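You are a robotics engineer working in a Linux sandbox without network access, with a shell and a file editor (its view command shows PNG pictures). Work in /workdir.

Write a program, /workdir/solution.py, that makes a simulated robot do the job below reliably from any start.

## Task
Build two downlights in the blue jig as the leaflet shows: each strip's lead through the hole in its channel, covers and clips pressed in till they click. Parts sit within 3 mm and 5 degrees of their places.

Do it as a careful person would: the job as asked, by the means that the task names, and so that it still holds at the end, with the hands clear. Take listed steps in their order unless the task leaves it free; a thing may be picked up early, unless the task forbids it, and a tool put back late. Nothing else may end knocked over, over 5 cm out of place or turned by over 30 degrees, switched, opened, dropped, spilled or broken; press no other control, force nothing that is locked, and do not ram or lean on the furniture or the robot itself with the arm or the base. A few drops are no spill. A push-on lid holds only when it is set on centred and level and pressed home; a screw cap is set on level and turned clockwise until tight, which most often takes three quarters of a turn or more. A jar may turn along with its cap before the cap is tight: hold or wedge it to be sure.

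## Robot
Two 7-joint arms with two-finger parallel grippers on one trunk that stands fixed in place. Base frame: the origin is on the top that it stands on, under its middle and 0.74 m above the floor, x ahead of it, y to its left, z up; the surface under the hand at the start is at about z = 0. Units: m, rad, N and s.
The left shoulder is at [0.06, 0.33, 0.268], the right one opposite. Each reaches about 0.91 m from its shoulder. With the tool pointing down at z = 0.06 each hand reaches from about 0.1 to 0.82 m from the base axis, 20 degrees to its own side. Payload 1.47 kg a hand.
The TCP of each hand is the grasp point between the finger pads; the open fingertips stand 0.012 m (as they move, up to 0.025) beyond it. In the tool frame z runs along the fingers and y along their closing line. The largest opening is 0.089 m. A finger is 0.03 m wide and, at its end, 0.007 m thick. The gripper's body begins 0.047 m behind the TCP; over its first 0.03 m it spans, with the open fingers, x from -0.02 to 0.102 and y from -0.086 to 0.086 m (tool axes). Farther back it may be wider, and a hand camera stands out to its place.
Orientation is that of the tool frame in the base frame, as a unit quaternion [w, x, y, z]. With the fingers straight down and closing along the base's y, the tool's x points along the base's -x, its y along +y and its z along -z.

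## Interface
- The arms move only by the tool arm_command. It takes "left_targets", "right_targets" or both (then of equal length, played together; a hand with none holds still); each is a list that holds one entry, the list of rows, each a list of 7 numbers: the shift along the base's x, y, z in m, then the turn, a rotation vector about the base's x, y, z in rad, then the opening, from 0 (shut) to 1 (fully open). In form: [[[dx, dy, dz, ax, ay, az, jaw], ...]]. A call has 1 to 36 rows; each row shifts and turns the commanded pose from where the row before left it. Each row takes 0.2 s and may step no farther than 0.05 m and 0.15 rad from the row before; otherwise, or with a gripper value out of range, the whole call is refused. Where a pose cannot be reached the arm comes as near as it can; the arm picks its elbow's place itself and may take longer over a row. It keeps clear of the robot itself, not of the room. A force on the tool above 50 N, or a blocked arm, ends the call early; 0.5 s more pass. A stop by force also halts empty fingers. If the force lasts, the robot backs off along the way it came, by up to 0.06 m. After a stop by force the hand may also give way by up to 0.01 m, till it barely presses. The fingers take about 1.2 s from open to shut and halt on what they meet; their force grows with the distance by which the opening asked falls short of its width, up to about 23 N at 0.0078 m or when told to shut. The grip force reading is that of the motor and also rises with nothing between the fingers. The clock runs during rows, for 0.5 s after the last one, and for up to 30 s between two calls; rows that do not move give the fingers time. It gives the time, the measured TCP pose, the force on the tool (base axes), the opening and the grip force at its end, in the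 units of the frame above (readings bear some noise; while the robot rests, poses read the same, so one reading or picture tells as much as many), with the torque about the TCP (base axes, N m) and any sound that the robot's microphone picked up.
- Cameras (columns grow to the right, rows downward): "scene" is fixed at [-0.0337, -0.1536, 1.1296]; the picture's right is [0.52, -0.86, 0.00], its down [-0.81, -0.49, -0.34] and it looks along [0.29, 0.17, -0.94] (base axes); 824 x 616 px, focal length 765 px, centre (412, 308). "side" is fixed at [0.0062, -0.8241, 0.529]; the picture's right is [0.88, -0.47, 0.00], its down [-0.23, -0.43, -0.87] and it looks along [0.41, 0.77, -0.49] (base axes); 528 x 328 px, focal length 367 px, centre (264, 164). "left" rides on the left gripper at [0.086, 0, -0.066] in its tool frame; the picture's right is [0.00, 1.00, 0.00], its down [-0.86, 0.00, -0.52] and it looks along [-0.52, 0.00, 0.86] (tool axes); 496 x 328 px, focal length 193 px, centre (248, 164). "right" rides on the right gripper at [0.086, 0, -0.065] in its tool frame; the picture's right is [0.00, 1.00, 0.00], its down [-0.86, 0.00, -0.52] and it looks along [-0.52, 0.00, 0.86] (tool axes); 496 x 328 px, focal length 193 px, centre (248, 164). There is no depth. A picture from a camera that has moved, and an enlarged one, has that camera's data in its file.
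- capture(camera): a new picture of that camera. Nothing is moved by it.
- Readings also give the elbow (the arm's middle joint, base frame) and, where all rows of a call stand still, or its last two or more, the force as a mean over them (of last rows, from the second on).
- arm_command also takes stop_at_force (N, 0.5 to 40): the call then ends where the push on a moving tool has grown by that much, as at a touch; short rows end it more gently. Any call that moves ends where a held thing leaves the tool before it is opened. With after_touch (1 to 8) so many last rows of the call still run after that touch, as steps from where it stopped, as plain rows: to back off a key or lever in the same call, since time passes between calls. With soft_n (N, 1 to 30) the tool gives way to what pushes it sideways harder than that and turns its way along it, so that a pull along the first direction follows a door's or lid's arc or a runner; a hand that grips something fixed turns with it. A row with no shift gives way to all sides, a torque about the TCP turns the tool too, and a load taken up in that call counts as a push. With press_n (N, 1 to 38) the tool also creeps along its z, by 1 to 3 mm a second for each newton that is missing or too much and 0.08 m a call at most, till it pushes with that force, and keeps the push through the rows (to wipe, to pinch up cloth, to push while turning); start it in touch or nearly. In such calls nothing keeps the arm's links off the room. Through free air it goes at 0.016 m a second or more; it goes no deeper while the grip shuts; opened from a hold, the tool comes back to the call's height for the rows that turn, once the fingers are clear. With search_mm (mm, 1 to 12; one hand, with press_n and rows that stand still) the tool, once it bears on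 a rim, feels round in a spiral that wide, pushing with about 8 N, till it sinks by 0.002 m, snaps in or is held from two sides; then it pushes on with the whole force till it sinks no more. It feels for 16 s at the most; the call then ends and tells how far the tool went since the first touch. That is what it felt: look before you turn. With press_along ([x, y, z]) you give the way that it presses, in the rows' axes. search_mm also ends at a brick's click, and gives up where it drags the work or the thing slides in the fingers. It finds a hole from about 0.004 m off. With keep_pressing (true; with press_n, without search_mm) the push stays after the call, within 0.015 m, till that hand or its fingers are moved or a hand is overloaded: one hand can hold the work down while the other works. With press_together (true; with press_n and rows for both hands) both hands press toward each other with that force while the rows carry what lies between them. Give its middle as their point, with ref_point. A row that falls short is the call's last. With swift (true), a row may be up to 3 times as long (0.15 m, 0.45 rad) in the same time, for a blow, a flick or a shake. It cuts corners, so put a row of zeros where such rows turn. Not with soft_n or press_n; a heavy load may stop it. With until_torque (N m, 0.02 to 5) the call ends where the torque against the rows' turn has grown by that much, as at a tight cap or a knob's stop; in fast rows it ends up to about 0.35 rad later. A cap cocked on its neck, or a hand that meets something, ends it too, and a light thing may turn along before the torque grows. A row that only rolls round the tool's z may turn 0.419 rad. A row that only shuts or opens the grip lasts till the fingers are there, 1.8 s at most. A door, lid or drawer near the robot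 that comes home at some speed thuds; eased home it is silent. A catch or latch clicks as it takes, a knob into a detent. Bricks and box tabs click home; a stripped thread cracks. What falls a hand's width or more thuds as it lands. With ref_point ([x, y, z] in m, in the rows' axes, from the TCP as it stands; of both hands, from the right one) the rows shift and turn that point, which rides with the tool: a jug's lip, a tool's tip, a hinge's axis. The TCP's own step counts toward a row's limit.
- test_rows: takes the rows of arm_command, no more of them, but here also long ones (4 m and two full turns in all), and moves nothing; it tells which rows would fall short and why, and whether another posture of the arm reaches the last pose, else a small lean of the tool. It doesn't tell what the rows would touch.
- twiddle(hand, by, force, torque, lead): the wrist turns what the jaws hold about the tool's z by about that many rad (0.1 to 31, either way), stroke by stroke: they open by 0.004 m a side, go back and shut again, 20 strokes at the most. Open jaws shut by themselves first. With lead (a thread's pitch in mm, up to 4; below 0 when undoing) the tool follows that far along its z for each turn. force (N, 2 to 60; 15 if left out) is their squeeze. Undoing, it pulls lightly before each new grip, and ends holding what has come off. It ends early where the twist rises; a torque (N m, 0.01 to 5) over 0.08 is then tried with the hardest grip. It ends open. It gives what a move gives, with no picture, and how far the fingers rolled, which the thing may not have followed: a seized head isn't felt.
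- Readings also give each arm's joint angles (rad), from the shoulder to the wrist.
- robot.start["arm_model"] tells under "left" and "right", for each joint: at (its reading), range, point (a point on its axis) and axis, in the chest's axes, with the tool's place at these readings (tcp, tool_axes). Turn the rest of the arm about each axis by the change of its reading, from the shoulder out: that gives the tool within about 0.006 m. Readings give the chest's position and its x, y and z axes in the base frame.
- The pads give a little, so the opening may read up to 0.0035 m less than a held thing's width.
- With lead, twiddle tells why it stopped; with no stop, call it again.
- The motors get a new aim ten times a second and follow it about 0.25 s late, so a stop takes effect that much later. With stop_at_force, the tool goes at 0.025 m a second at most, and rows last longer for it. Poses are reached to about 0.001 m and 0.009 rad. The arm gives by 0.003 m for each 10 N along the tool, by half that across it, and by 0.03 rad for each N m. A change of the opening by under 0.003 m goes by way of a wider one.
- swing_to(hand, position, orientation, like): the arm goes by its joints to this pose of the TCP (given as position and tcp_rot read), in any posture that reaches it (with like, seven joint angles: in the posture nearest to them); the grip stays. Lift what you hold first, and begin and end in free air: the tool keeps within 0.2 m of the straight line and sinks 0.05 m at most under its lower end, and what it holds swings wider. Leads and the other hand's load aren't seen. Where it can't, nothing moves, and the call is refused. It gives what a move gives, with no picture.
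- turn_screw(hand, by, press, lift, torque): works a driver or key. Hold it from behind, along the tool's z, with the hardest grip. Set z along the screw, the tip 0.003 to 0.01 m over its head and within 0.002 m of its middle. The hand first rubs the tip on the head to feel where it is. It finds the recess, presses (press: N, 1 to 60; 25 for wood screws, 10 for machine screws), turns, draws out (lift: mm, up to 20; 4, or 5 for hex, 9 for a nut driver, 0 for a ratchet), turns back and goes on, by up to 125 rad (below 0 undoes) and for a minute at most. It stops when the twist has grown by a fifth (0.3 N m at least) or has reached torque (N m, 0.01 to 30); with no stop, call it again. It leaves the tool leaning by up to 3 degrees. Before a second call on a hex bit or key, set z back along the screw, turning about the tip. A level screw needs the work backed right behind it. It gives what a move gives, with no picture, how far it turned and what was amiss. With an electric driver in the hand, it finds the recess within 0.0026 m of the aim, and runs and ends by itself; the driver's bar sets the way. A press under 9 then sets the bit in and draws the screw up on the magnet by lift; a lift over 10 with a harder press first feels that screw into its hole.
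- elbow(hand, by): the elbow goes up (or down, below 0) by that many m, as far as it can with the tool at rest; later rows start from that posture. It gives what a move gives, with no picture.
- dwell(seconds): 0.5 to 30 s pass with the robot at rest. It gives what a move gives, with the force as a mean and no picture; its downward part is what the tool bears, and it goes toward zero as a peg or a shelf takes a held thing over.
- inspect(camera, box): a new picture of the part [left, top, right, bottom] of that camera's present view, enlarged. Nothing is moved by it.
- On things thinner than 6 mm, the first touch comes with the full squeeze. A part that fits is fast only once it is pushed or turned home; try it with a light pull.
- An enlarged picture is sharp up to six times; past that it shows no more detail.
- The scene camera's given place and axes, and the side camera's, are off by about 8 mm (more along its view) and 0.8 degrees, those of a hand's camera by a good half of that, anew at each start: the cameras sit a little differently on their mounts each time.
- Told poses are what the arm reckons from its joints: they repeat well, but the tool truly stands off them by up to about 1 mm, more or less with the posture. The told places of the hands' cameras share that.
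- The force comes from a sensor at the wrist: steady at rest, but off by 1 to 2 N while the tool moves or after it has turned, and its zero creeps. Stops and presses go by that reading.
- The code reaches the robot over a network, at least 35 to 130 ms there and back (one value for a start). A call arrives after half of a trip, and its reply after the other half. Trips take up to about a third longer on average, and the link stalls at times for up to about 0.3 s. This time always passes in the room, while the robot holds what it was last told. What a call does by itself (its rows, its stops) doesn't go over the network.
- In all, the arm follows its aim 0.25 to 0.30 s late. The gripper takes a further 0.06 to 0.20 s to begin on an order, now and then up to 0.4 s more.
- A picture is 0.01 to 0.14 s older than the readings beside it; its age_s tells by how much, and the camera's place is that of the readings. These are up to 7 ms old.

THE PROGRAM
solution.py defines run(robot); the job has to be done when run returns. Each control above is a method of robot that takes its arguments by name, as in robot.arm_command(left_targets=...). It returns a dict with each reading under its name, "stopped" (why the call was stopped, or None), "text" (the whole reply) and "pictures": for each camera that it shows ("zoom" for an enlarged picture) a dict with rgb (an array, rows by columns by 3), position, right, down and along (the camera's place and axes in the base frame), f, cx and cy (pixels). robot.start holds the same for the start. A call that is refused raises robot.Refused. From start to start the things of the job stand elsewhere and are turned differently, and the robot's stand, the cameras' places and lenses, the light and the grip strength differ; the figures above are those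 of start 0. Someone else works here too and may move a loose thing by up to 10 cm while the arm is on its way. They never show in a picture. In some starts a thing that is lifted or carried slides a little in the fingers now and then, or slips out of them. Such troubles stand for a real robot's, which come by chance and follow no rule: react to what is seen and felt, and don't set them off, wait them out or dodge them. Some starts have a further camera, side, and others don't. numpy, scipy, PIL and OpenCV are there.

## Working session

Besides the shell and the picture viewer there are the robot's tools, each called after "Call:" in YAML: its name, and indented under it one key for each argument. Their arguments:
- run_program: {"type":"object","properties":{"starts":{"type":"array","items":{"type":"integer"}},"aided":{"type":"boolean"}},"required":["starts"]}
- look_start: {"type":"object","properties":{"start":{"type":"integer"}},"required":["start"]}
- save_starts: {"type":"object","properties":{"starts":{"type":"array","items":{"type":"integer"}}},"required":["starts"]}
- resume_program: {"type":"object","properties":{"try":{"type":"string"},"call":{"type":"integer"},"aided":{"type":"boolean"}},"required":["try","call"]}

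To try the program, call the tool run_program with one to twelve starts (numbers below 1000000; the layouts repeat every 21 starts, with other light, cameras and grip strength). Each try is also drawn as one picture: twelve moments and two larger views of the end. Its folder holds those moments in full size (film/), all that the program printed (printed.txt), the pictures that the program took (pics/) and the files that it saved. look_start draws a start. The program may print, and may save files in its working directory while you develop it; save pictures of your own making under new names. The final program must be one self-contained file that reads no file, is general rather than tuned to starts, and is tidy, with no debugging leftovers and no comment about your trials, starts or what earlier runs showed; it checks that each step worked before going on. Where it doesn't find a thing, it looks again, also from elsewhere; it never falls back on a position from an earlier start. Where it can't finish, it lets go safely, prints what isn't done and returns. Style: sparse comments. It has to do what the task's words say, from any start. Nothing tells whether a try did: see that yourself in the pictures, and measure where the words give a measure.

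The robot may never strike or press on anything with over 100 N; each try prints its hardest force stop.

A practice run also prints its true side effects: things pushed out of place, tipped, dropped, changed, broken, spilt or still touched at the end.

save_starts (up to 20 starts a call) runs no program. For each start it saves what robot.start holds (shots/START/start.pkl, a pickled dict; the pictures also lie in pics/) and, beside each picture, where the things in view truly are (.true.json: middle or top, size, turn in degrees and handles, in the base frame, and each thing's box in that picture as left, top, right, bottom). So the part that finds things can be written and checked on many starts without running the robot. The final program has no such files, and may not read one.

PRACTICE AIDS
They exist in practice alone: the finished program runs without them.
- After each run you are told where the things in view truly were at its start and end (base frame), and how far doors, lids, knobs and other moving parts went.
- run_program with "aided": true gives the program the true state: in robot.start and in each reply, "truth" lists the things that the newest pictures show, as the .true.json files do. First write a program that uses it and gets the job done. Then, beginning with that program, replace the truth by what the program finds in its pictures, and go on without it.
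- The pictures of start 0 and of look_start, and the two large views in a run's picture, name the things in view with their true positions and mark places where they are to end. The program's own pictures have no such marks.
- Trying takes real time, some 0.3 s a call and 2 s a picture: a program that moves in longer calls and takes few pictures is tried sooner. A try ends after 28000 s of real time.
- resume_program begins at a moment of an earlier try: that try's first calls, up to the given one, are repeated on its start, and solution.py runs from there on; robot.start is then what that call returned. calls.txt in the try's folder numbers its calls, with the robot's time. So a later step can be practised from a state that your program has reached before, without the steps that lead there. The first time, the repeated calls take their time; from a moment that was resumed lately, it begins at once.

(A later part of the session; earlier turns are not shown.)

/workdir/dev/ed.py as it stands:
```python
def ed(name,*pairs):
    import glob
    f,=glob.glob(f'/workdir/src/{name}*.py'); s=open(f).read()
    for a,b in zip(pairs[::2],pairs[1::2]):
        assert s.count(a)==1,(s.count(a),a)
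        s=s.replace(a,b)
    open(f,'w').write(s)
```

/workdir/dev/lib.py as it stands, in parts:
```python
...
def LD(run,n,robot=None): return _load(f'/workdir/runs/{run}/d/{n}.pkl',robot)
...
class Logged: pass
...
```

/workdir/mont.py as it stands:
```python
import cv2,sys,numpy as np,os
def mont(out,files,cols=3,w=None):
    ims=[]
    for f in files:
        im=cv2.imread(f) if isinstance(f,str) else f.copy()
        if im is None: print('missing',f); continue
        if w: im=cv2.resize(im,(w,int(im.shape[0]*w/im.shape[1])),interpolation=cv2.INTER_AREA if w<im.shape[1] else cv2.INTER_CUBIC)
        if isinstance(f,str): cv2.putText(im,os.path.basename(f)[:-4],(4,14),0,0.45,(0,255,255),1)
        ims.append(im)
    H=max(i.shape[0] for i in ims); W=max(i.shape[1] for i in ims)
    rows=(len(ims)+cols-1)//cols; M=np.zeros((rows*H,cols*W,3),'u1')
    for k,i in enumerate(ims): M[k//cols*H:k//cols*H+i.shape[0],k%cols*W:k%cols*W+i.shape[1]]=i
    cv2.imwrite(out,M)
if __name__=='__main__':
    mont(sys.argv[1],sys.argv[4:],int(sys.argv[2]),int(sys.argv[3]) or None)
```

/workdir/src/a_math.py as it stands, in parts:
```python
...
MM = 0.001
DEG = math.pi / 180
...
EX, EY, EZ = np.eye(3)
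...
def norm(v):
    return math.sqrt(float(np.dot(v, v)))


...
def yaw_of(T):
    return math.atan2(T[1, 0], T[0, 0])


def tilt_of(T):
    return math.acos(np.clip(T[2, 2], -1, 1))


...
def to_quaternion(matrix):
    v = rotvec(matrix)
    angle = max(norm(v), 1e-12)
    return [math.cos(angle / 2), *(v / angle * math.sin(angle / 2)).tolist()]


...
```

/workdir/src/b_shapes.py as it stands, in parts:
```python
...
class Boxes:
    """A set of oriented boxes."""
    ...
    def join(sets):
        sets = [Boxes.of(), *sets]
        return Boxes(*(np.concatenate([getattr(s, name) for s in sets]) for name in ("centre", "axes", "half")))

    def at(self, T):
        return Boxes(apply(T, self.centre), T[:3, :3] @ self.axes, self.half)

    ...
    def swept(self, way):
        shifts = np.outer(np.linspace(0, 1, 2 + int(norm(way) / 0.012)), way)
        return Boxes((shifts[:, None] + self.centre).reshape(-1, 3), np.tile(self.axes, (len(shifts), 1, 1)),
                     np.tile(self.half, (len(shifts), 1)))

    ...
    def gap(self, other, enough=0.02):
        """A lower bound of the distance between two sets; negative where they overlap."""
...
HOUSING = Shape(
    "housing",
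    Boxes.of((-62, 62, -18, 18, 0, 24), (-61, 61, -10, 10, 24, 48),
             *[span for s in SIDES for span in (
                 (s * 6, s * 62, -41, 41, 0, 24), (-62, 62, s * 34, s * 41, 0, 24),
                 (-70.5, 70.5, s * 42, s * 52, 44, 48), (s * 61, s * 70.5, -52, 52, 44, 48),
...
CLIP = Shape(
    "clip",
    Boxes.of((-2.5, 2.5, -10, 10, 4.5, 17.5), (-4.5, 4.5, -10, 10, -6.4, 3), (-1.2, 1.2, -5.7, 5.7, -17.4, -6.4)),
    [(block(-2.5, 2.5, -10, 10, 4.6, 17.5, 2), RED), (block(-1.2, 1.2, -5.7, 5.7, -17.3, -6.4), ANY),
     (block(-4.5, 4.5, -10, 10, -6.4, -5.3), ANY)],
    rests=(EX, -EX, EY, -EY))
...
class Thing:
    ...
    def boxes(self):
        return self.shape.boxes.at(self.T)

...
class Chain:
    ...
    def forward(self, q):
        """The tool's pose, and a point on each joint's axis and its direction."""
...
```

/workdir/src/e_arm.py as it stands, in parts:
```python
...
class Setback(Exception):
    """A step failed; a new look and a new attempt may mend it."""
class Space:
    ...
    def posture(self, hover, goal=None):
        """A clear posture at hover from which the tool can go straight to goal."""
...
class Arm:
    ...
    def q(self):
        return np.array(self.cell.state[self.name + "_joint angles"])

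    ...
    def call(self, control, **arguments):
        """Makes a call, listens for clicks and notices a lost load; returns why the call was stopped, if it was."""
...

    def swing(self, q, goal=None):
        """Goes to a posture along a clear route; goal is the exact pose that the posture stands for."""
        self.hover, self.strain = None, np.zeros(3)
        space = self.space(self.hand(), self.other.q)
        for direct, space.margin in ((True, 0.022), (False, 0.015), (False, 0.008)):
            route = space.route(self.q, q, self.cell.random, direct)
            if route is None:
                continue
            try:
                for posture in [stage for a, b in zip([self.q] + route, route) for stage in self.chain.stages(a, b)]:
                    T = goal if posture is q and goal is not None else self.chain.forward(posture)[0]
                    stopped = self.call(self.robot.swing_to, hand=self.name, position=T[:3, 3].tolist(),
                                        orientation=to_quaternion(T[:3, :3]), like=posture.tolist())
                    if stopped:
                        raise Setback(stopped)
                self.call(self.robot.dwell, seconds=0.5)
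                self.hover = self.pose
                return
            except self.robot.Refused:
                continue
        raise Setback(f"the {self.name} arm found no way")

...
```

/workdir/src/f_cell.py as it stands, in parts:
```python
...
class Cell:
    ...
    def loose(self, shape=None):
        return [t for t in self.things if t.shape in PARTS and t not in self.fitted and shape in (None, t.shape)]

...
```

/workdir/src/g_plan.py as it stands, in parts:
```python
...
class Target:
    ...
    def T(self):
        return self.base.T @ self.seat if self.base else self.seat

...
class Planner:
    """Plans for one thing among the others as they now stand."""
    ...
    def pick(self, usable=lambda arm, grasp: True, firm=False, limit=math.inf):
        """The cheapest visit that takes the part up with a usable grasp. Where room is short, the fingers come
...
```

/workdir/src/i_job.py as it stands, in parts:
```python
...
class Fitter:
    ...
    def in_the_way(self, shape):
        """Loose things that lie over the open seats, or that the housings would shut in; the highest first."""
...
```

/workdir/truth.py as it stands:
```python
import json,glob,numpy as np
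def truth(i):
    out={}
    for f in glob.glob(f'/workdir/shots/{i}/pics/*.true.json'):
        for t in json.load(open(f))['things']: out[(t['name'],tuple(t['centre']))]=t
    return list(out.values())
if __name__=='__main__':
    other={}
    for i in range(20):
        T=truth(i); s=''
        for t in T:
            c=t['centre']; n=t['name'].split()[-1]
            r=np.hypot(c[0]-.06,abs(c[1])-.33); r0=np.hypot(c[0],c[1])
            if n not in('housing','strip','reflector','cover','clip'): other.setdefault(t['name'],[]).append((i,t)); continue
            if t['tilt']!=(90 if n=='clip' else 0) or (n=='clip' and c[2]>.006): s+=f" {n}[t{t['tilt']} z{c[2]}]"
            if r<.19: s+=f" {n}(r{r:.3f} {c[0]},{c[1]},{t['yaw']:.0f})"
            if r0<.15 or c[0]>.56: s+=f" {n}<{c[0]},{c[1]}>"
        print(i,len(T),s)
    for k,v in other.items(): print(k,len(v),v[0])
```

View /workdir/v/s.png

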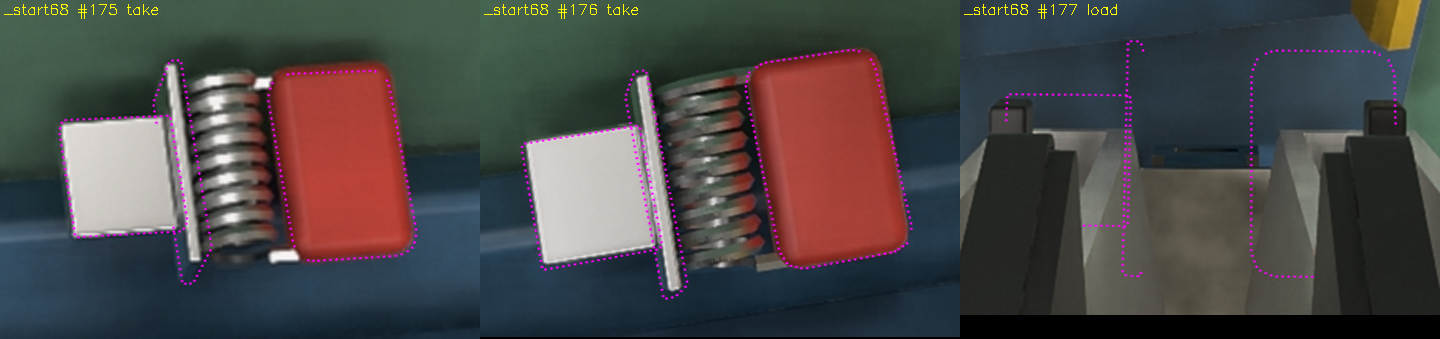

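```bash
cd /workdir && grep -A28 "bench" runs/017_start68/log.txt | grep clip | cut -c1-120; grep "PLAN\|placed\|SETBACK" runs/017_start68/log.txt | cut -c1-170 | head -60
```

```text
[122 103s]     clip holder [474.1 169.9  -0. ] yaw 0.0 tilt 0.0
[122 103s]     clip [464.6  25.5   4.5] yaw -165.9 tilt 90.0
[122 103s]     clip [514.7 192.1   4.5] yaw -131.7 tilt 90.0
[122 103s]     clip [238.9 242.3  11.3] yaw -178.0 tilt 88.8
[122 103s]     clip [122.4 101.1   4.5] yaw 54.3 tilt 90.0
[122 103s] PLAN strip [327.4 279.8  49.6] yaw 19.5 tilt 0.0 left cost 0.1 width 15 open 29 tooltilt 0 at [ 0.   0.  19.1]
[146 142s] placed #9 strip bel 0.97 sup 0.99 n 96 d=[0.8 0.6 0. ] r=[-0.   0.  -0.2] [489.6 425.1  53.6] yaw 6.8 tilt 0.0
[146 142s] PLAN housing [300.6 396.3   0. ] yaw 1.4 tilt 0.0 left cost 0.1 width 20 open 34 tooltilt 0 at [ 0.   0.  62.1]
[170 176s] placed #17 housing bel 1.00 sup 1.00 n 300 d=[-0.3  0.3  0. ] r=[0.  0.  0.3] [329.3 235.2  30. ] yaw 0.3 tilt 0.1
[170 176s] PLAN housing [ 73.6 531.    0. ] yaw 32.8 tilt 0.0 left cost 0.6 width 20 open 34 tooltilt 0 at [ 0.   0.  62.1]
[194 210s] placed #25 housing bel 0.99 sup 0.99 n 300 d=[ 0.4 -0.1 -0. ] r=[0.  0.  0.1] [330.2 104.9  29.9] yaw 0.2 tilt 0.1
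[194 210s] PLAN strip [517.7 601.7  39.6] yaw 31.2 tilt 0.0 left cost 0.0 width 15 open 29 tooltilt 0 at [ 0.   0.  19.1]
[218 242s] placed #33 strip bel 0.99 sup 0.99 n 140 d=[-0.4 -0.1 -0. ] r=[ 0.  -0.  -0.2] [329.4 208.7  55.6] yaw 0.1 tilt 0.1
[218 242s] PLAN strip [489.6 425.1  53.6] yaw 6.8 tilt 0.0 left cost 0.0 width 15 open 29 tooltilt 0 at [ 0.   0.  19.1]
[241 273s] placed #41 strip bel 0.88 sup 0.93 n 140 d=[-0.6  0.2 -0. ] r=[-0.  -0.  -0.1] [328.9 261.4  55.6] yaw 0.2 tilt 0.1
[241 273s] PLAN strip [477.3 519.6  53. ] yaw 7.0 tilt 0.3 left cost 0.0 width 15 open 29 tooltilt 0 at [ 0.   0.  19.1]
[264 304s] placed #49 strip bel 0.98 sup 0.99 n 140 d=[-0.1 -0.4 -0. ] r=[ 0. -0. -0.] [330.2 130.3  55.5] yaw 0.1 tilt 0.1
[264 304s] PLAN strip [517.5 389.   16. ] yaw 98.1 tilt 82.0 left cost 4.0 width 7 open 21 tooltilt 8 at [  0.   23.8 -27. ]
[304 364s] placed #60 strip bel 0.99 sup 0.99 n 140 d=[-0.8 -0.  -0. ] r=[-0.  -0.   0.2] [329.7  78.1  55.5] yaw -179.7 tilt 0.1
[304 364s] PLAN reflector [ 269.  -163.2   21.5] yaw 143.9 tilt 0.0 left cost 0.1 width 31 open 45 tooltilt 0 at [ 0.   0.  18.7]
[332 406s] placed #68 reflector bel 0.95 sup 0.97 n 211 d=[ 0.1  0.1 -0.1] r=[-0.  -0.  -0.1] [329.7 209.   77.2] yaw -179.9 tilt 0.1
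[332 406s] PLAN reflector [244.8 -55.1  21.5] yaw 148.2 tilt 0.0 left cost 0.1 width 31 open 45 tooltilt 0 at [ 0.   0.  18.7]
[355 436s] placed #76 reflector bel 0.99 sup 0.98 n 211 d=[ 0.6 -0.4 -0.1] r=[-0.  -0.   0.2] [329.5 260.9  77.3] yaw -179.5 tilt 0.1
[355 436s] PLAN reflector [ 270.3 -315.    21.5] yaw 39.5 tilt 0.0 right cost 0.6 width 31 open 45 tooltilt 0 at [ 0.   0.  18.7]
[381 472s] placed #84 reflector bel 0.76 sup 0.84 n 211 d=[ 0.1  0.8 -0. ] r=[ 0.  -0.   0.1] [330.4  78.7  77.2] yaw 0.2 tilt 0.1
[381 472s] PLAN reflector [105.4 -47.8  21.5] yaw 115.0 tilt 0.0 left cost 4.5 width 31 open 47 tooltilt 29 at [ 4.1  0.  19.2]
[409 514s] placed #92 reflector bel 0.76 sup 0.85 n 218 d=[ 0.4  0.2 -0. ] r=[-0.  -0.   0.1] [330.5 131.   77.2] yaw -179.8 tilt 0.1
[409 514s] PLAN cover [ 481.4 -250.3   14. ] yaw 21.9 tilt 0.0 right cost 0.0 width 37 open 51 tooltilt 0 at [ 0.   0.  17.8]
[435 550s] placed #100 cover bel 0.98 sup 0.98 n 114 d=[-0.5  0.  -0. ] r=[ 0.   0.  -0.1] [329.7 208.1  86. ] yaw 0.0 tilt 0.1
[435 550s] PLAN cover [ 435.4 -161.9   14. ] yaw 178.5 tilt 0.0 right cost 0.0 width 37 open 51 tooltilt 0 at [ 0.   0.  17.8]
[463 586s] placed #110 cover bel 0.96 sup 0.96 n 114 d=[-0.6 -0.3 -0. ] r=[ 0.   0.  -0.2] [330.1  78.7  85.9] yaw 179.8 tilt 0.1
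[463 586s] PLAN cover [451.  -89.1  14. ] yaw 175.5 tilt 0.0 right cost 0.1 width 37 open 51 tooltilt 0 at [ 0.   0.  17.8]
[468 596s] SETBACK the cover is not where it was seen
[495 615s] PLAN cover [ 406.2 -151.8   14. ] yaw 177.4 tilt 0.0 right cost 0.1 width 37 open 51 tooltilt 0 at [ 0.   0.  17.8]
[519 648s] placed #121 cover bel 1.00 sup 1.00 n 115 d=[-0.2  0.1 -0. ] r=[ 0.   0.  -0.3] [330.3 130.8  86. ] yaw 179.7 tilt 0.1
[519 648s] PLAN cover [439.6 -24.9  14. ] yaw 176.5 tilt 0.0 left cost 0.1 width 37 open 51 tooltilt 0 at [ 0.   0.  17.8]
[547 689s] placed #129 cover bel 0.92 sup 0.92 n 115 d=[-0.1  0.3 -0. ] r=[-0.   0.  -0.2] [329.6 260.9  86. ] yaw 180.0 tilt 0.1
[547 689s] PLAN clip [464.5  25.2   4.5] yaw 175.7 tilt 90.0 right cost 1.1 width 20 open 34 tooltilt 0 at [-22.1   0.    3. ]
[572 733s] placed #135 clip bel 0.99 sup 0.96 n 89 d=[-0.6 -0.6  0. ] r=[-0.  0.  0.] [439.4 -36.6   4.5] yaw -134.2 tilt 90.0
[572 733s] PLAN clip [439.4 -36.6   4.5] yaw -134.2 tilt 90.0 left cost 0.4 width 20 open 34 tooltilt 48 at [-25.5   0.   11.9]
[599 776s] placed #143 clip bel 0.96 sup 0.87 n 92 d=[-0.1  0.   0. ] r=[-0.   0.   0.4] [247.8 105.5  56.2] yaw 0.7 tilt 0.1
[599 776s] PLAN clip [122.4 101.1   4.5] yaw 54.3 tilt 90.0 left cost 1.3 width 20 open 34 tooltilt 0 at [22.1  0.   3. ]
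[621 820s] placed #149 clip bel 0.77 sup 0.81 n 108 d=[0.1 0.4 0. ] r=[-0.  -0.   0.2] [200.1 -35.6   4.5] yaw 136.2 tilt 90.0
[621 820s] PLAN clip [200.1 -35.6   4.5] yaw 136.2 tilt 90.0 left cost 0.4 width 20 open 34 tooltilt 69 at [20.7  0.  21.7]
[645 859s] placed #157 clip bel 0.99 sup 0.97 n 84 d=[-0.5 -0.2  0. ] r=[-0.   0.  -0.1] [411.4 234.7  56.3] yaw -0.0 tilt 0.1
[645 859s] PLAN clip [514.7 192.1   4.5] yaw -131.7 tilt 90.0 left cost 1.7 width 20 open 34 tooltilt 0 at [22.1  0.  -6. ]
[666 902s] placed #163 clip bel 0.99 sup 0.96 n 93 d=[-0.3 -0.5 -0. ] r=[ 0.   0.  -0.4] [459.7 -56.5   4.5] yaw -59.5 tilt 90.0
[666 902s] PLAN clip [459.7 -56.5   4.5] yaw -59.5 tilt 90.0 right cost 0.4 width 20 open 34 tooltilt 62 at [22.7  0.  18.6]
[694 947s] placed #171 clip bel 0.97 sup 0.90 n 87 d=[-0.1 -0.1  0. ] r=[-0.  -0.  -0.7] [412.  104.6  56.4] yaw -1.1 tilt 0.1
[694 947s] SETBACK no clip can be taken
[728 966s] SETBACK no clip can be taken
[763 1000s] SETBACK no clip can be taken
[797 1035s] PLAN clip [237.8 242.3  11.7] yaw 177.4 tilt 93.4 left cost 11.1 width 35 open 51 tooltilt 18 at [16.  26.6  0. ]
[809 1074s] SETBACK stopped (left hand): the force on the tool passed its limit at 50 N (the readings are from after the stop); the commanded pose is now the measured one
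[814 1085s] SETBACK the clip slipped out of its grip
[847 1111s] SETBACK no clip can be taken
[880 1143s] PLAN clip [238.5 245.8  11.1] yaw 179.8 tilt 91.7 left cost 8.9 width 35 open 52 tooltilt 16 at [25.8  7.5  0. ]
[905 1209s] placed #185 clip bel 0.57 sup 0.55 n 59 d=[ -2.9  16.  -24.5] r=[-28.7  -6.3   7.1] [297.1 520.  -15.6] yaw 100.9 tilt 85.7
[905 1209s] SETBACK the clip is not seen where it was set down
[936 1236s] PLAN clip [297.  501.    4.5] yaw -94.1 tilt 90.0 left cost 1.7 width 20 open 34 tooltilt 10 at [ 24.3   0.  -17.4]
[1013 1374s] SETBACK the clip did not go home
[1081 1440s] PLAN clip [159.3  45.7   4.5] yaw -56.5 tilt 90.0 left cost 1.8 width 20 open 34 tooltilt 10 at [-24.3   0.  -17.4]
[1094 1486s] SETBACK the left arm found no way
    DEBUG("SETBACK", setback)
    if _N[3] >= MAX_SETBACKS: raise RuntimeError("enough setbacks")
```

```bash
cd /workdir && cat src/f_cell.py
```

```text
# ---------------------------------------------------------------- the work cell and what is known of it

# Where a part that falls into a channel comes to lie.
IN_CHANNEL = ((STRIP, pose((0, 0.026, 0.0256))), (STRIP, pose((0, 0.026, 0.0255), rot(EX * math.pi))),
              (REFLECTOR, pose((0, 0.026, 0.0473))))


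def aimed(eye, target, heading):
    """A camera at eye that looks at target, with the top of its picture toward heading."""
    level = rot(EZ * heading) @ np.array([-EY, -EX, -EZ]).T
    return pose(eye, aligning(-EZ, unit(target - eye)) @ level)


class Cell:
    """The robot, the bench and the things on it. Walls stand at the bench's left and far edges."""

    def __init__(self, robot):
        self.robot, self.state = robot, robot.start
        self.random = np.random.default_rng(0)
        self.arms = [Arm(self, name) for name in HANDS]
        feet = [ARM_FOOT.at(pose(arm.chain.shoulder * [1, 1, 0])) for arm in self.arms]
        self.stand = Thing(Shape("stand", Boxes.join([STAND, *feet])), pose())
        links = np.vstack([arm.chain.body(arm.q)[1][:, :2] for arm in self.arms])
        self.low, self.high = links.min(0) - 0.06, links.max(0) + 0.06
        self.things, self.fitted, self.unseen, self.jig = [self.stand], [], [], None
        self.tried, self.to_check, self.clicked = [], [], False

    def solid(self, *without):
        x, y = self.high / MM + 10
        room = Boxes.of((-2000, 2000, -2000, 2000, -500, 0), (x, x + 500, -2000, 2000, 0, 2000),
                        (-2000, 2000, y, y + 500, 0, 2000), *self.unseen)
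        return Boxes.join([room.at(pose(EZ * -1e-4)), self.others(*without)])

    def others(self, *without):
        return solids(thing for thing in self.things if thing not in without)

    def loose(self, shape=None):
        return [t for t in self.things if t.shape in PARTS and t not in self.fitted and shape in (None, t.shape)]

    def missing(self):
        return [shape for shape in PARTS if lacks(self.things, shape)]

    def unsure(self):
        return [thing for thing in self.loose() if thing.look is not thing.shape and thing.belief < 0.8]

    def shunned(self, arm, T):
        """An added cost for a grasp or a target like one that has been tried before."""
        return sum(1.5 + (arm is by) for by, before in self.tried
                   if norm((T - before)[:3, 3]) < 0.012 and apart(T, before)[1] < 10 * DEG)

    def inside(self, point):
        return (point[:2] > self.low).all() and (point[:2] < self.high).all()

    def widen(self, picture, doubt):
        for corner in mat_corners(picture):
            self.low, self.high = np.minimum(self.low, corner + doubt), np.maximum(self.high, corner - doubt)

    def choose_rests(self):
        for arm in self.arms:
            space = arm.space(hand_boxes(FULL_OPENING))
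            postures = [np.array([arm.side * bearing * DEG * arm.chain.axes[0, 2], -0.6, 0, 2.2, 0, 1.54, 0])
                        for bearing in (45, 35, 25, 15, 5)]
            arm.rest = max(postures, key=lambda q: min(*space.slack(q), 0.004))

    def go_to_view(self, arms, cameras):
        """Brings one of the arms' cameras to the first of some poses that it can take, and returns that arm."""
        hand = hand_boxes(FULL_OPENING)
        spaces = {arm: arm.space(hand) for arm in arms}
        failures = 0
        for camera, arm in itertools.product(cameras, arms):
            T = camera @ inv(arm.mount)
            q = spaces[arm].posture(T) if hand.at(T).gap(spaces[arm].solid, 0.03) > 0.025 else None
            if q is None or q[3] > 2.85:
                continue
            try:
                arm.other.park()
                arm.swing(q, T)
                arm.grip(FULL_OPENING)
                return arm
            except Setback:
                failures += 1
                if failures == 2:
                    break
        return None

    def overview(self, x, y, height=0.38, aside=(0, 0)):
        """A wide picture of a place from above, or from as near to that as an arm can come; in a list."""
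        target = np.array([x, y, 0])
        arms = sorted(self.arms, key=lambda arm: abs(norm(target - arm.chain.shoulder * [1, 1, 0]) - 0.3))
        bearing = math.atan2(y - arms[0].chain.shoulder[1], x - arms[0].chain.shoulder[0])
        shifts = [np.zeros(3)] + [rot(EZ * (bearing + a * DEG)) @ EX * far
                                  for far in (0.06, 0.12, 0.2) for a in (0, 50, -50, 100, -100, 180)]
        cameras = [aimed(target + [*aside, height] + shift, target, heading)
                   for shift in shifts for heading in (bearing / 2, bearing + 1.2, bearing - 1.2)]
        arm = self.go_to_view(arms, cameras)
        return [arm.panorama()] if arm else []

    def tour(self, aside=(0, 0)):
        """Pictures of the whole bench."""
        pictures = []
        for far, left in ((0, 2), (0, 3), (0, 4), (1, 4), (1, 3), (1, 2), (1, 1), (1, 0), (0, 0), (0, 1)):
            y = np.linspace(self.low[1] + 0.17, self.high[1] - 0.17, 5)[left]
            for picture in self.overview(self.high[0] - 0.26 if far else 0.2, y, aside=aside):
                self.widen(picture, 0.012)
                self.choose_rests()
                pictures.append(picture)
        return pictures

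    def calibrate(self, arm):
        """Finds how a hand's camera sits on its mount, by looking at the jig from several sides."""
        pictures, fits = [], []
        for bearing, lean, distance, aside, ahead in (
                (60, 31, 0.24, 0, 0), (0, 10, 0.26, 0.13, 0), (0, 10, 0.26, -0.13, 0), (-60, 31, 0.36, 0, 0.08),
                (-125, 31, 0.22, 0, 0.03), (-150, 20, 0.33, 0, 0.04), (-90, 25, 0.27, 0, 0.03), (25, 25, 0.3, 0, 0.03),
                (-40, 20, 0.25, 0, 0.02)):
            frame = flat(*self.jig.position, bearing * DEG * arm.side)
            target = apply(frame, [ahead, aside * arm.side, 0.03])
            away = frame[:3, :3] @ rot(EY * lean * DEG) @ EZ
            cameras = [aimed(target + away * (distance + more), target, yaw_of(frame)) for more in (0, 0.04)]
            if len(pictures) < 6 and self.go_to_view([arm], cameras):
                pictures.append(arm.close_up(apply(self.jig.T, ring(-70, 70, -115, 115, 36) * MM)))
        for reach, least in ((0.014, 0.5), (0.006, 0.6), (0.002, 0.7)):
            fits = [(picture, fit_pose(JIG, self.jig.T, [picture], reach=reach)) for picture in pictures]
            fits = [(picture, fit) for picture, fit in fits if fit.support > least]
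            if fits:
                arm.correction[:], self.jig.T = solve_mount(*zip(*fits))
        if len(fits) < 3:
            raise Setback(f"the {arm.name} camera could not be calibrated on the jig")

    def explore(self):
        """Learns the bench, the jig, the cameras' mounts and all things. Till then the hands keep high."""
        for shot in self.robot.start["pictures"].values():
            if shot["along"][2] < -0.7:
                self.widen(Picture(shot, pose(), Boxes.of()), 0.03)
        far, low_things = self.high[0] / MM, (-200, 2000, -2000, 2000, 0, 80)
        self.unseen = [low_things, (far - 130, 2000, -2000, 2000, 0, 260), (far - 200, 2000, -2000, 2000, 0, 170)]
        self.choose_rests()
        pictures = self.tour()
        jig, match = max((spot_jig(picture) for picture in pictures), key=lambda spot: spot[1], default=(None, 0))
        if match < 0.4:
            raise Setback("the jig was not found")
        self.jig = Thing(JIG, jig)
        self.things = [self.stand, self.jig] + find_furniture(pictures, self.low, self.high)
        if any(thing.shape is LEAFLET for thing in self.things):
            self.unseen = [low_things]
        for arm in self.arms[::-1]:
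            self.calibrate(arm)
        self.low = self.high = self.jig.position[:2]
        for picture in pictures:
            self.widen(picture, 0.012)
        self.things = [self.stand, self.jig] + find_furniture(pictures, self.low, self.high)
        self.unseen.remove(low_things)
        self.update(pictures, [])

    def update(self, pictures, suspects):
        """Forgets the suspect things whose places the pictures show, and finds whatever is then lacking."""
        stale = [thing for thing in suspects if sum(
            picture.shows(thing.boxes.corners(), self.others(thing).grown(-0.003)).mean() for picture in pictures) > 1.2]
        racks = {thing.shape: thing for thing in find_furniture(pictures, self.low, self.high, self.things)
                 if thing.shape in (RACK, HOLDER) and thing.belief > 0.5}
        self.things = [t for t in self.things if t not in stale and t.shape not in racks] + list(racks.values())
        DEBUG("update", self, pictures, stale)
        plain, doubtful = find_parts(pictures, self.things, self.inside, stale)
        self.things += plain
        hints = stale + doubtful + [Thing(shape, housing.T @ twin @ T) for housing in self.fitted
                                    if housing.shape is HOUSING for twin in TWINS for shape, T in IN_CHANNEL]
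        while strays := find_strays(pictures, self.things, self.inside, hints):
            self.things += strays
        self.things += find_clips(pictures, self.things, self.inside)

    def look_round(self, point, count=3, aside=0.09, height=0.3):
        """Finds the loose parts near a point anew."""
        bearings = (self.random.random() + np.arange(count)) * 2 * math.pi / count
        pictures = [picture for a in bearings
                    for picture in self.overview(*point[:2], height, (aside * math.cos(a), aside * math.sin(a)))]
        self.update(pictures, [thing for thing in self.loose() if norm((thing.position - point)[:2]) < 0.2])

    def look_everywhere(self):
        """Tours the bench, looks closer at unsure finds, and under the housings' rims if a part is still missing."""
        self.update(self.tour(self.random.uniform(-0.06, 0.06, 2)), self.loose())
        for thing in self.unsure():
            self.look_round(thing.position)
        if self.missing():
            self.look_round(self.jig.position, 8, 0.18, 0.26)
```

```bash
cd /workdir && cat dev/lib.py dev/ed.py show.py; ls dev; ls runs/017_start68/d | grep ck | tr '\n' ' '
```

```text
import glob,pickle,sys,time
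sys.path.insert(0,'/workdir')
for _f in sorted(glob.glob('/workdir/src/*.py')): exec(compile(open(_f).read(),_f,'exec'))
from mont import mont
from truth import truth
np.set_printoptions(precision=4,suppress=True,linewidth=170,legacy="1.25")
def START(i): return pickle.load(open(f'/workdir/shots/{i}/start.pkl','rb'))
def DATA(s): return pickle.load(open(f'/workdir/runs/005_start{s}/data.pkl','rb'))
S5=[21,23,25,26,27,28,30,32,33,36,37,38]
def screen(d): return Boxes.join([palm_boxes(.089),finger_boxes(.089)]).at(d['tool'])
def stitched(s):
    CAL=pickle.load(open('/workdir/dev/cal5.pkl','rb'))[s]; D=[d for d in DATA(s) if d['tag']=='survey']; out=[]
    for i in range(0,len(D),4):
        t=[d['shot'] for d in D[i:i+4]]
        sh=dict(t[0],rgb=np.vstack([np.hstack([t[0]['rgb'],t[1]['rgb']]),np.hstack([t[2]['rgb'],t[3]['rgb']])]))
        p=Picture(sh,CAL[D[i]['hand']],screen(D[i])); p.d=D[i]; out.append(p)
    return out,CAL['jigleft']
def DEBUG(*a): pass
def draw(p,things,box=False):
    im=np.clip(p.rgb,0,255).astype('u1')[...,::-1].copy()
    for t in things:
        if box or not t.shape.outlines:
            for c in t.boxes.corners().reshape(-1,8,3):
                if (p.local(c)[:,2]>0.01).all():
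                    u=(p.project(c)*16).astype(int)
                    for i in range(8):
                        for k in (1,2,4):
                            if not i&k: cv2.line(im,tuple(u[i].tolist()),tuple(u[i|k].tolist()),(0,255,255),1,cv2.LINE_AA,4)
        else:
            for u in p.project(outline_points(t.shape,t.T,p,p.screen)[0]): cv2.circle(im,(int(u[0]*16),int(u[1]*16)),10,(255,0,255),-1,cv2.LINE_AA,4)
    return im
def centre(t): c=t.shape.corners; return apply(t.T,(c.min(0)+c.max(0))/2)
def alltruth(s):
    T={}
    for d in DATA(s):
        for t in d['truth'] or []: T[(t['name'],tuple(np.round(t['centre'],2)))]=t
    return list(T.values())
def crop(p,pts,things=(),w=480,border=15,box=False):
    q=p.around(np.array(pts),border); lo=(p.middle-q.middle).round().astype(int); k=w/max(q.size)
    q.rgb=cv2.resize(p.rgb[lo[1]:lo[1]+q.size[1],lo[0]:lo[0]+q.size[0]],None,fx=k,fy=k,interpolation=cv2.INTER_CUBIC); q.f=p.f*k; q.middle=(q.middle+.5)*k-.5; q.size=np.array(q.rgb.shape[1::-1])
    return draw(q,things,box)
_p=open('/workdir/dev/prelude.py').read(); exec(_p[_p.index('_SH ='):_p.index('_CELL = ')])
def LD(run,n,robot=None): return _load(f'/workdir/runs/{run}/d/{n}.pkl',robot)
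def shown(run,n,w=480,border=25,guess=False):
    d=LD(run,n); t=Thing(d['shape'],d['guess' if guess else 'T']); im=crop(d['picture'],t.boxes.corners(),[t],w,border)
    cv2.putText(im,f"{run[-8:]} #{n} {d['tag']}",(3,14),0,.5,(0,255,255),1); return im
def sheet(ims,out,cols=3):
    H=max(i.shape[0] for i in ims); W_=max(i.shape[1] for i in ims); rows=-(-len(ims)//cols); S=np.zeros((rows*H,cols*W_,3),'u1')
    for k,i in enumerate(ims): S[k//cols*H:k//cols*H+i.shape[0],k%cols*W_:k%cols*W_+i.shape[1]]=i
    cv2.imwrite(out,S)
def warp(p,point,span=.06,n=600):
    """picture re-centred and re-scaled about a world point (same camera axes)"""
    q=copy.copy(p); z=p.local(point)[2]; q.f=n*z/span; k=q.f/p.f; u=p.project(point)
    q.rgb=cv2.warpAffine(p.rgb,np.array([[k,0,n/2-k*u[0]],[0,k,n/2-k*u[1]]]),(n,n),flags=cv2.INTER_CUBIC); q.middle=k*(p.middle-u)+n/2; q.size=np.array([n,n]); return q

def surveys():
    import os
    for s in S5: yield f'005_start{s}',stitched(s)[0],*pickle.load(open('/workdir/dev/worlds.pkl','rb'))[s][:2]
    for f in sorted(glob.glob('/workdir/runs/*/d/1.pkl')):
        run=f.split('/')[-3]
        try: d=LD(run,1)
        except Exception: continue
        if len(d.get('pictures',()))>=8: yield run,d['pictures'],d['low'],d['high']
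def _set(s,d):
    if 'T' in d: d['correction']=inv(d['told'])@d.pop('T')
    d.setdefault('details',[]); s.__dict__.update(d)
Picture.__setstate__=_set
class Logged: pass
def _sett(s,d): d.setdefault('look',d['shape']); s.__dict__.update(d)
Thing.__setstate__=_sett
def ed(name,*pairs):
    import glob
    f,=glob.glob(f'/workdir/src/{name}*.py'); s=open(f).read()
    for a,b in zip(pairs[::2],pairs[1::2]):
        assert s.count(a)==1,(s.count(a),a)
        s=s.replace(a,b)
    open(f,'w').write(s)
"""show.py run n n n ... -> v/s.png (prefix g = guess, f = full picture)"""
exec(open('/workdir/dev/lib.py').read())
ims=[]
for a in sys.argv[1:]:
    if '_' in a: run=a
    else: ims.append(shown(run,a.lstrip('gf'),border=500 if 'f' in a else 25,guess='g' in a))
sheet(ims,'/workdir/v/s.png',min(3,len(ims)))
base0.py
cal5.pkl
collect1.py
ed.py
fake.py
g1.py
g2.py
g3.py
g4.py
g5.py
g6.py
g7.py
geo.py
jigT.pkl
kin0.py
lib.py
m1.pkl
prelude.py
slips.py
stray.py
strays
t_find.py
t_furn.py
t_load.py
t_plan.py
t_refused.py
t_route.py
t_sight.py
t_stray.py
t_survey.py
t_upd.py
v_drop.py
v_miss.py
v_ph.py
v_stray.py
worlds.pkl
x_drop.py
x_hand.py
x_ref.py
ck1013.pkl ck122.pkl ck146.pkl ck170.pkl ck194.pkl ck218.pkl ck241.pkl ck264.pkl ck304.pkl ck332.pkl ck355.pkl ck381.pkl ck409.pkl ck435.pkl ck463.pkl ck468.pkl ck519.pkl ck547.pkl ck572.pkl ck599.pkl ck621.pkl ck645.pkl ck666.pkl ck694.pkl ck728.pkl ck763.pkl ck809.pkl ck814.pkl ck847.pkl ck905.pkl 
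```

```bash
cd /workdir && cat >> dev/lib.py <<'E'
def CK(run,n):
    r=Logged(); f,r.start=LD(run,f'ck{n}',r); return f
def vs(v): return v and f"{v.arm.name} cost {v.cost:.1f} width {v.grasp.width/MM:.0f} open {v.opening/MM:.0f} tooltilt {180-tilt_of(v.goal)/DEG:.0f} at {v.grasp.tool[:3,3]/MM} q {v.q.round(2)}"
def ps(T): return f"{(T[:3,3]/MM).round(1)} yaw {yaw_of(T)/DEG:.1f} tilt {tilt_of(T)/DEG:.1f}"
E
cat > /tmp/a.py <<'E'
exec(open('dev/lib.py').read())
f=CK('017_start68',146); c=f.cell
room = Boxes.join(HOUSING.boxes.at(seat.T) for seat in f.open_seats[HOUSING])
t=min(c.loose(CLIP),key=lambda t:norm(t.position-[.238,.242,0]))
print(ps(t.T), t.boxes.gap(room.swept(EZ*.05),.07))
print(vs(Planner(c,t).pick()))
print(vs(Planner(c,t,room.swept(EZ*.02)).pick()))
print([ (x.shape.name,ps(x.T)) for x in f.in_the_way(HOUSING)])
f=CK('017_start68',694); c=f.cell
t=min(c.loose(CLIP),key=lambda t:norm(t.position-[.238,.242,0]))
print(vs(Planner(c,t).pick()))
E
python3 /tmp/a.py 2>&1 | tail
```

```text
[238.9 242.3  11.3] yaw -178.0 tilt 88.8 0.01606874055662269
None
None
[('clip', '[238.9 242.3  11.3] yaw -178.0 tilt 88.8')]
None
```

```bash
cd /workdir && cat > /tmp/e.py <<'E'
exec(open('dev/ed.py').read())
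ed('e_','''    def swing(self, q, goal=None):
''','''    def stride(self, q, goal=None, halvings=3):
        """A straight swing of the joints, in shorter parts if it is refused as a whole."""
        T = self.chain.forward(q)[0] if goal is None else goal
        try:
            stopped = self.call(self.robot.swing_to, hand=self.name, position=T[:3, 3].tolist(),
                                orientation=to_quaternion(T[:3, :3]), like=q.tolist())
        except self.robot.Refused:
            if not halvings:
                raise
            self.stride((self.q + q) / 2, None, halvings - 1)
            self.stride(q, goal, halvings - 1)
        else:
            if stopped:
                raise Setback(stopped)

    def swing(self, q, goal=None):
''','''                    T = goal if posture is q and goal is not None else self.chain.forward(posture)[0]
                    stopped = self.call(self.robot.swing_to, hand=self.name, position=T[:3, 3].tolist(),
                                        orientation=to_quaternion(T[:3, :3]), like=posture.tolist())
                    if stopped:
                        raise Setback(stopped)
''','''                    self.stride(posture, goal if posture is q else None)
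''')
E
python3 /tmp/e.py
grep -n "PLAN\|placed\|SETBACK\|stray\|update" runs/017_start70/log.txt | cut -c1-170 | tail -42
```

```text
413:[612 748s] update #100 10 pictures
414:[612 748s] stray reflector score 0.56 bel 0.59 [ 570.3 -156.9   81.9] yaw 0.9 tilt 61.0
433:[696 840s] update #101 8 pictures
434:[696 840s] stray reflector score 0.58 bel 0.60 [ 566.5 -157.4   76.4] yaw -178.2 tilt 82.5
435:[696 840s] SETBACK no reflector can be taken
448:[773 915s] update #102 10 pictures
449:[773 915s] stray reflector score 0.51 bel 0.92 [330.9 111.1  77.4] yaw -0.1 tilt 0.5
468:[862 1012s] update #103 8 pictures
469:[862 1012s] stray reflector score 0.56 bel 0.94 [329.5 111.8  75.1] yaw -0.2 tilt 2.7
470:[862 1012s] SETBACK no reflector can be taken
488:[946 1098s] update #104 10 pictures
489:[946 1098s] stray reflector score 0.52 bel 0.77 [326.4 115.3  62.3] yaw 179.8 tilt 143.5
505:[1029 1188s] update #105 8 pictures
506:[1029 1188s] stray reflector score 0.51 bel 0.55 [ 563.5 -160.6   74.3] yaw 178.1 tilt 70.9
507:[1029 1188s] SETBACK no reflector can be taken
521:[1107 1267s] update #106 10 pictures
522:[1107 1267s] stray reflector score 0.54 bel 0.60 [ 538.8 -204.9   28.2] yaw -89.9 tilt 110.2
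541:[1196 1369s] update #107 8 pictures
542:[1196 1369s] stray reflector score 0.58 bel 0.91 [332.5 111.6  75.1] yaw -0.2 tilt 3.2
543:[1196 1369s] SETBACK no reflector can be taken
559:[1277 1450s] update #108 10 pictures
560:[1277 1450s] stray reflector score 0.56 bel 0.51 [593.   22.3 115.5] yaw 87.9 tilt 116.4
578:[1366 1548s] update #109 8 pictures
579:[1366 1548s] stray reflector score 0.51 bel 0.58 [ 561.3 -158.3   75.2] yaw -180.0 tilt 61.8
580:[1366 1548s] SETBACK no reflector can be taken
592:[1442 1622s] update #110 10 pictures
593:[1442 1622s] stray reflector score 0.63 bel 0.70 [ 592.7 -179.1  122. ] yaw -88.3 tilt 51.8
611:[1530 1718s] update #111 8 pictures
612:[1530 1718s] stray reflector score 0.52 bel 0.79 [332.7 110.6  74. ] yaw -0.3 tilt 2.3
613:[1530 1718s] SETBACK no reflector can be taken
637:[1616 1816s] update #112 10 pictures
638:[1616 1816s] stray reflector score 0.54 bel 0.53 [ 584.3 -158.1  103.3] yaw -0.4 tilt 58.8
657:[1701 1908s] update #113 8 pictures
658:[1701 1908s] stray reflector score 0.53 bel 0.74 [ 281.3 -672.4   30. ] yaw -37.1 tilt 163.8
659:[1701 1908s] SETBACK no reflector can be taken
678:[1788 2003s] update #114 10 pictures
679:[1788 2003s] stray reflector score 0.52 bel 0.57 [ 569.3 -153.1   83.9] yaw -179.6 tilt 61.7
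695:[1871 2087s] update #115 8 pictures
696:[1871 2087s] stray reflector score 0.53 bel 0.57 [ 568.  -155.1   79.7] yaw 0.1 tilt 60.5
697:[1871 2087s] SETBACK no reflector can be taken
720:    DEBUG("SETBACK", setback)
723:    if _N[3] >= MAX_SETBACKS: raise RuntimeError("enough setbacks")
```

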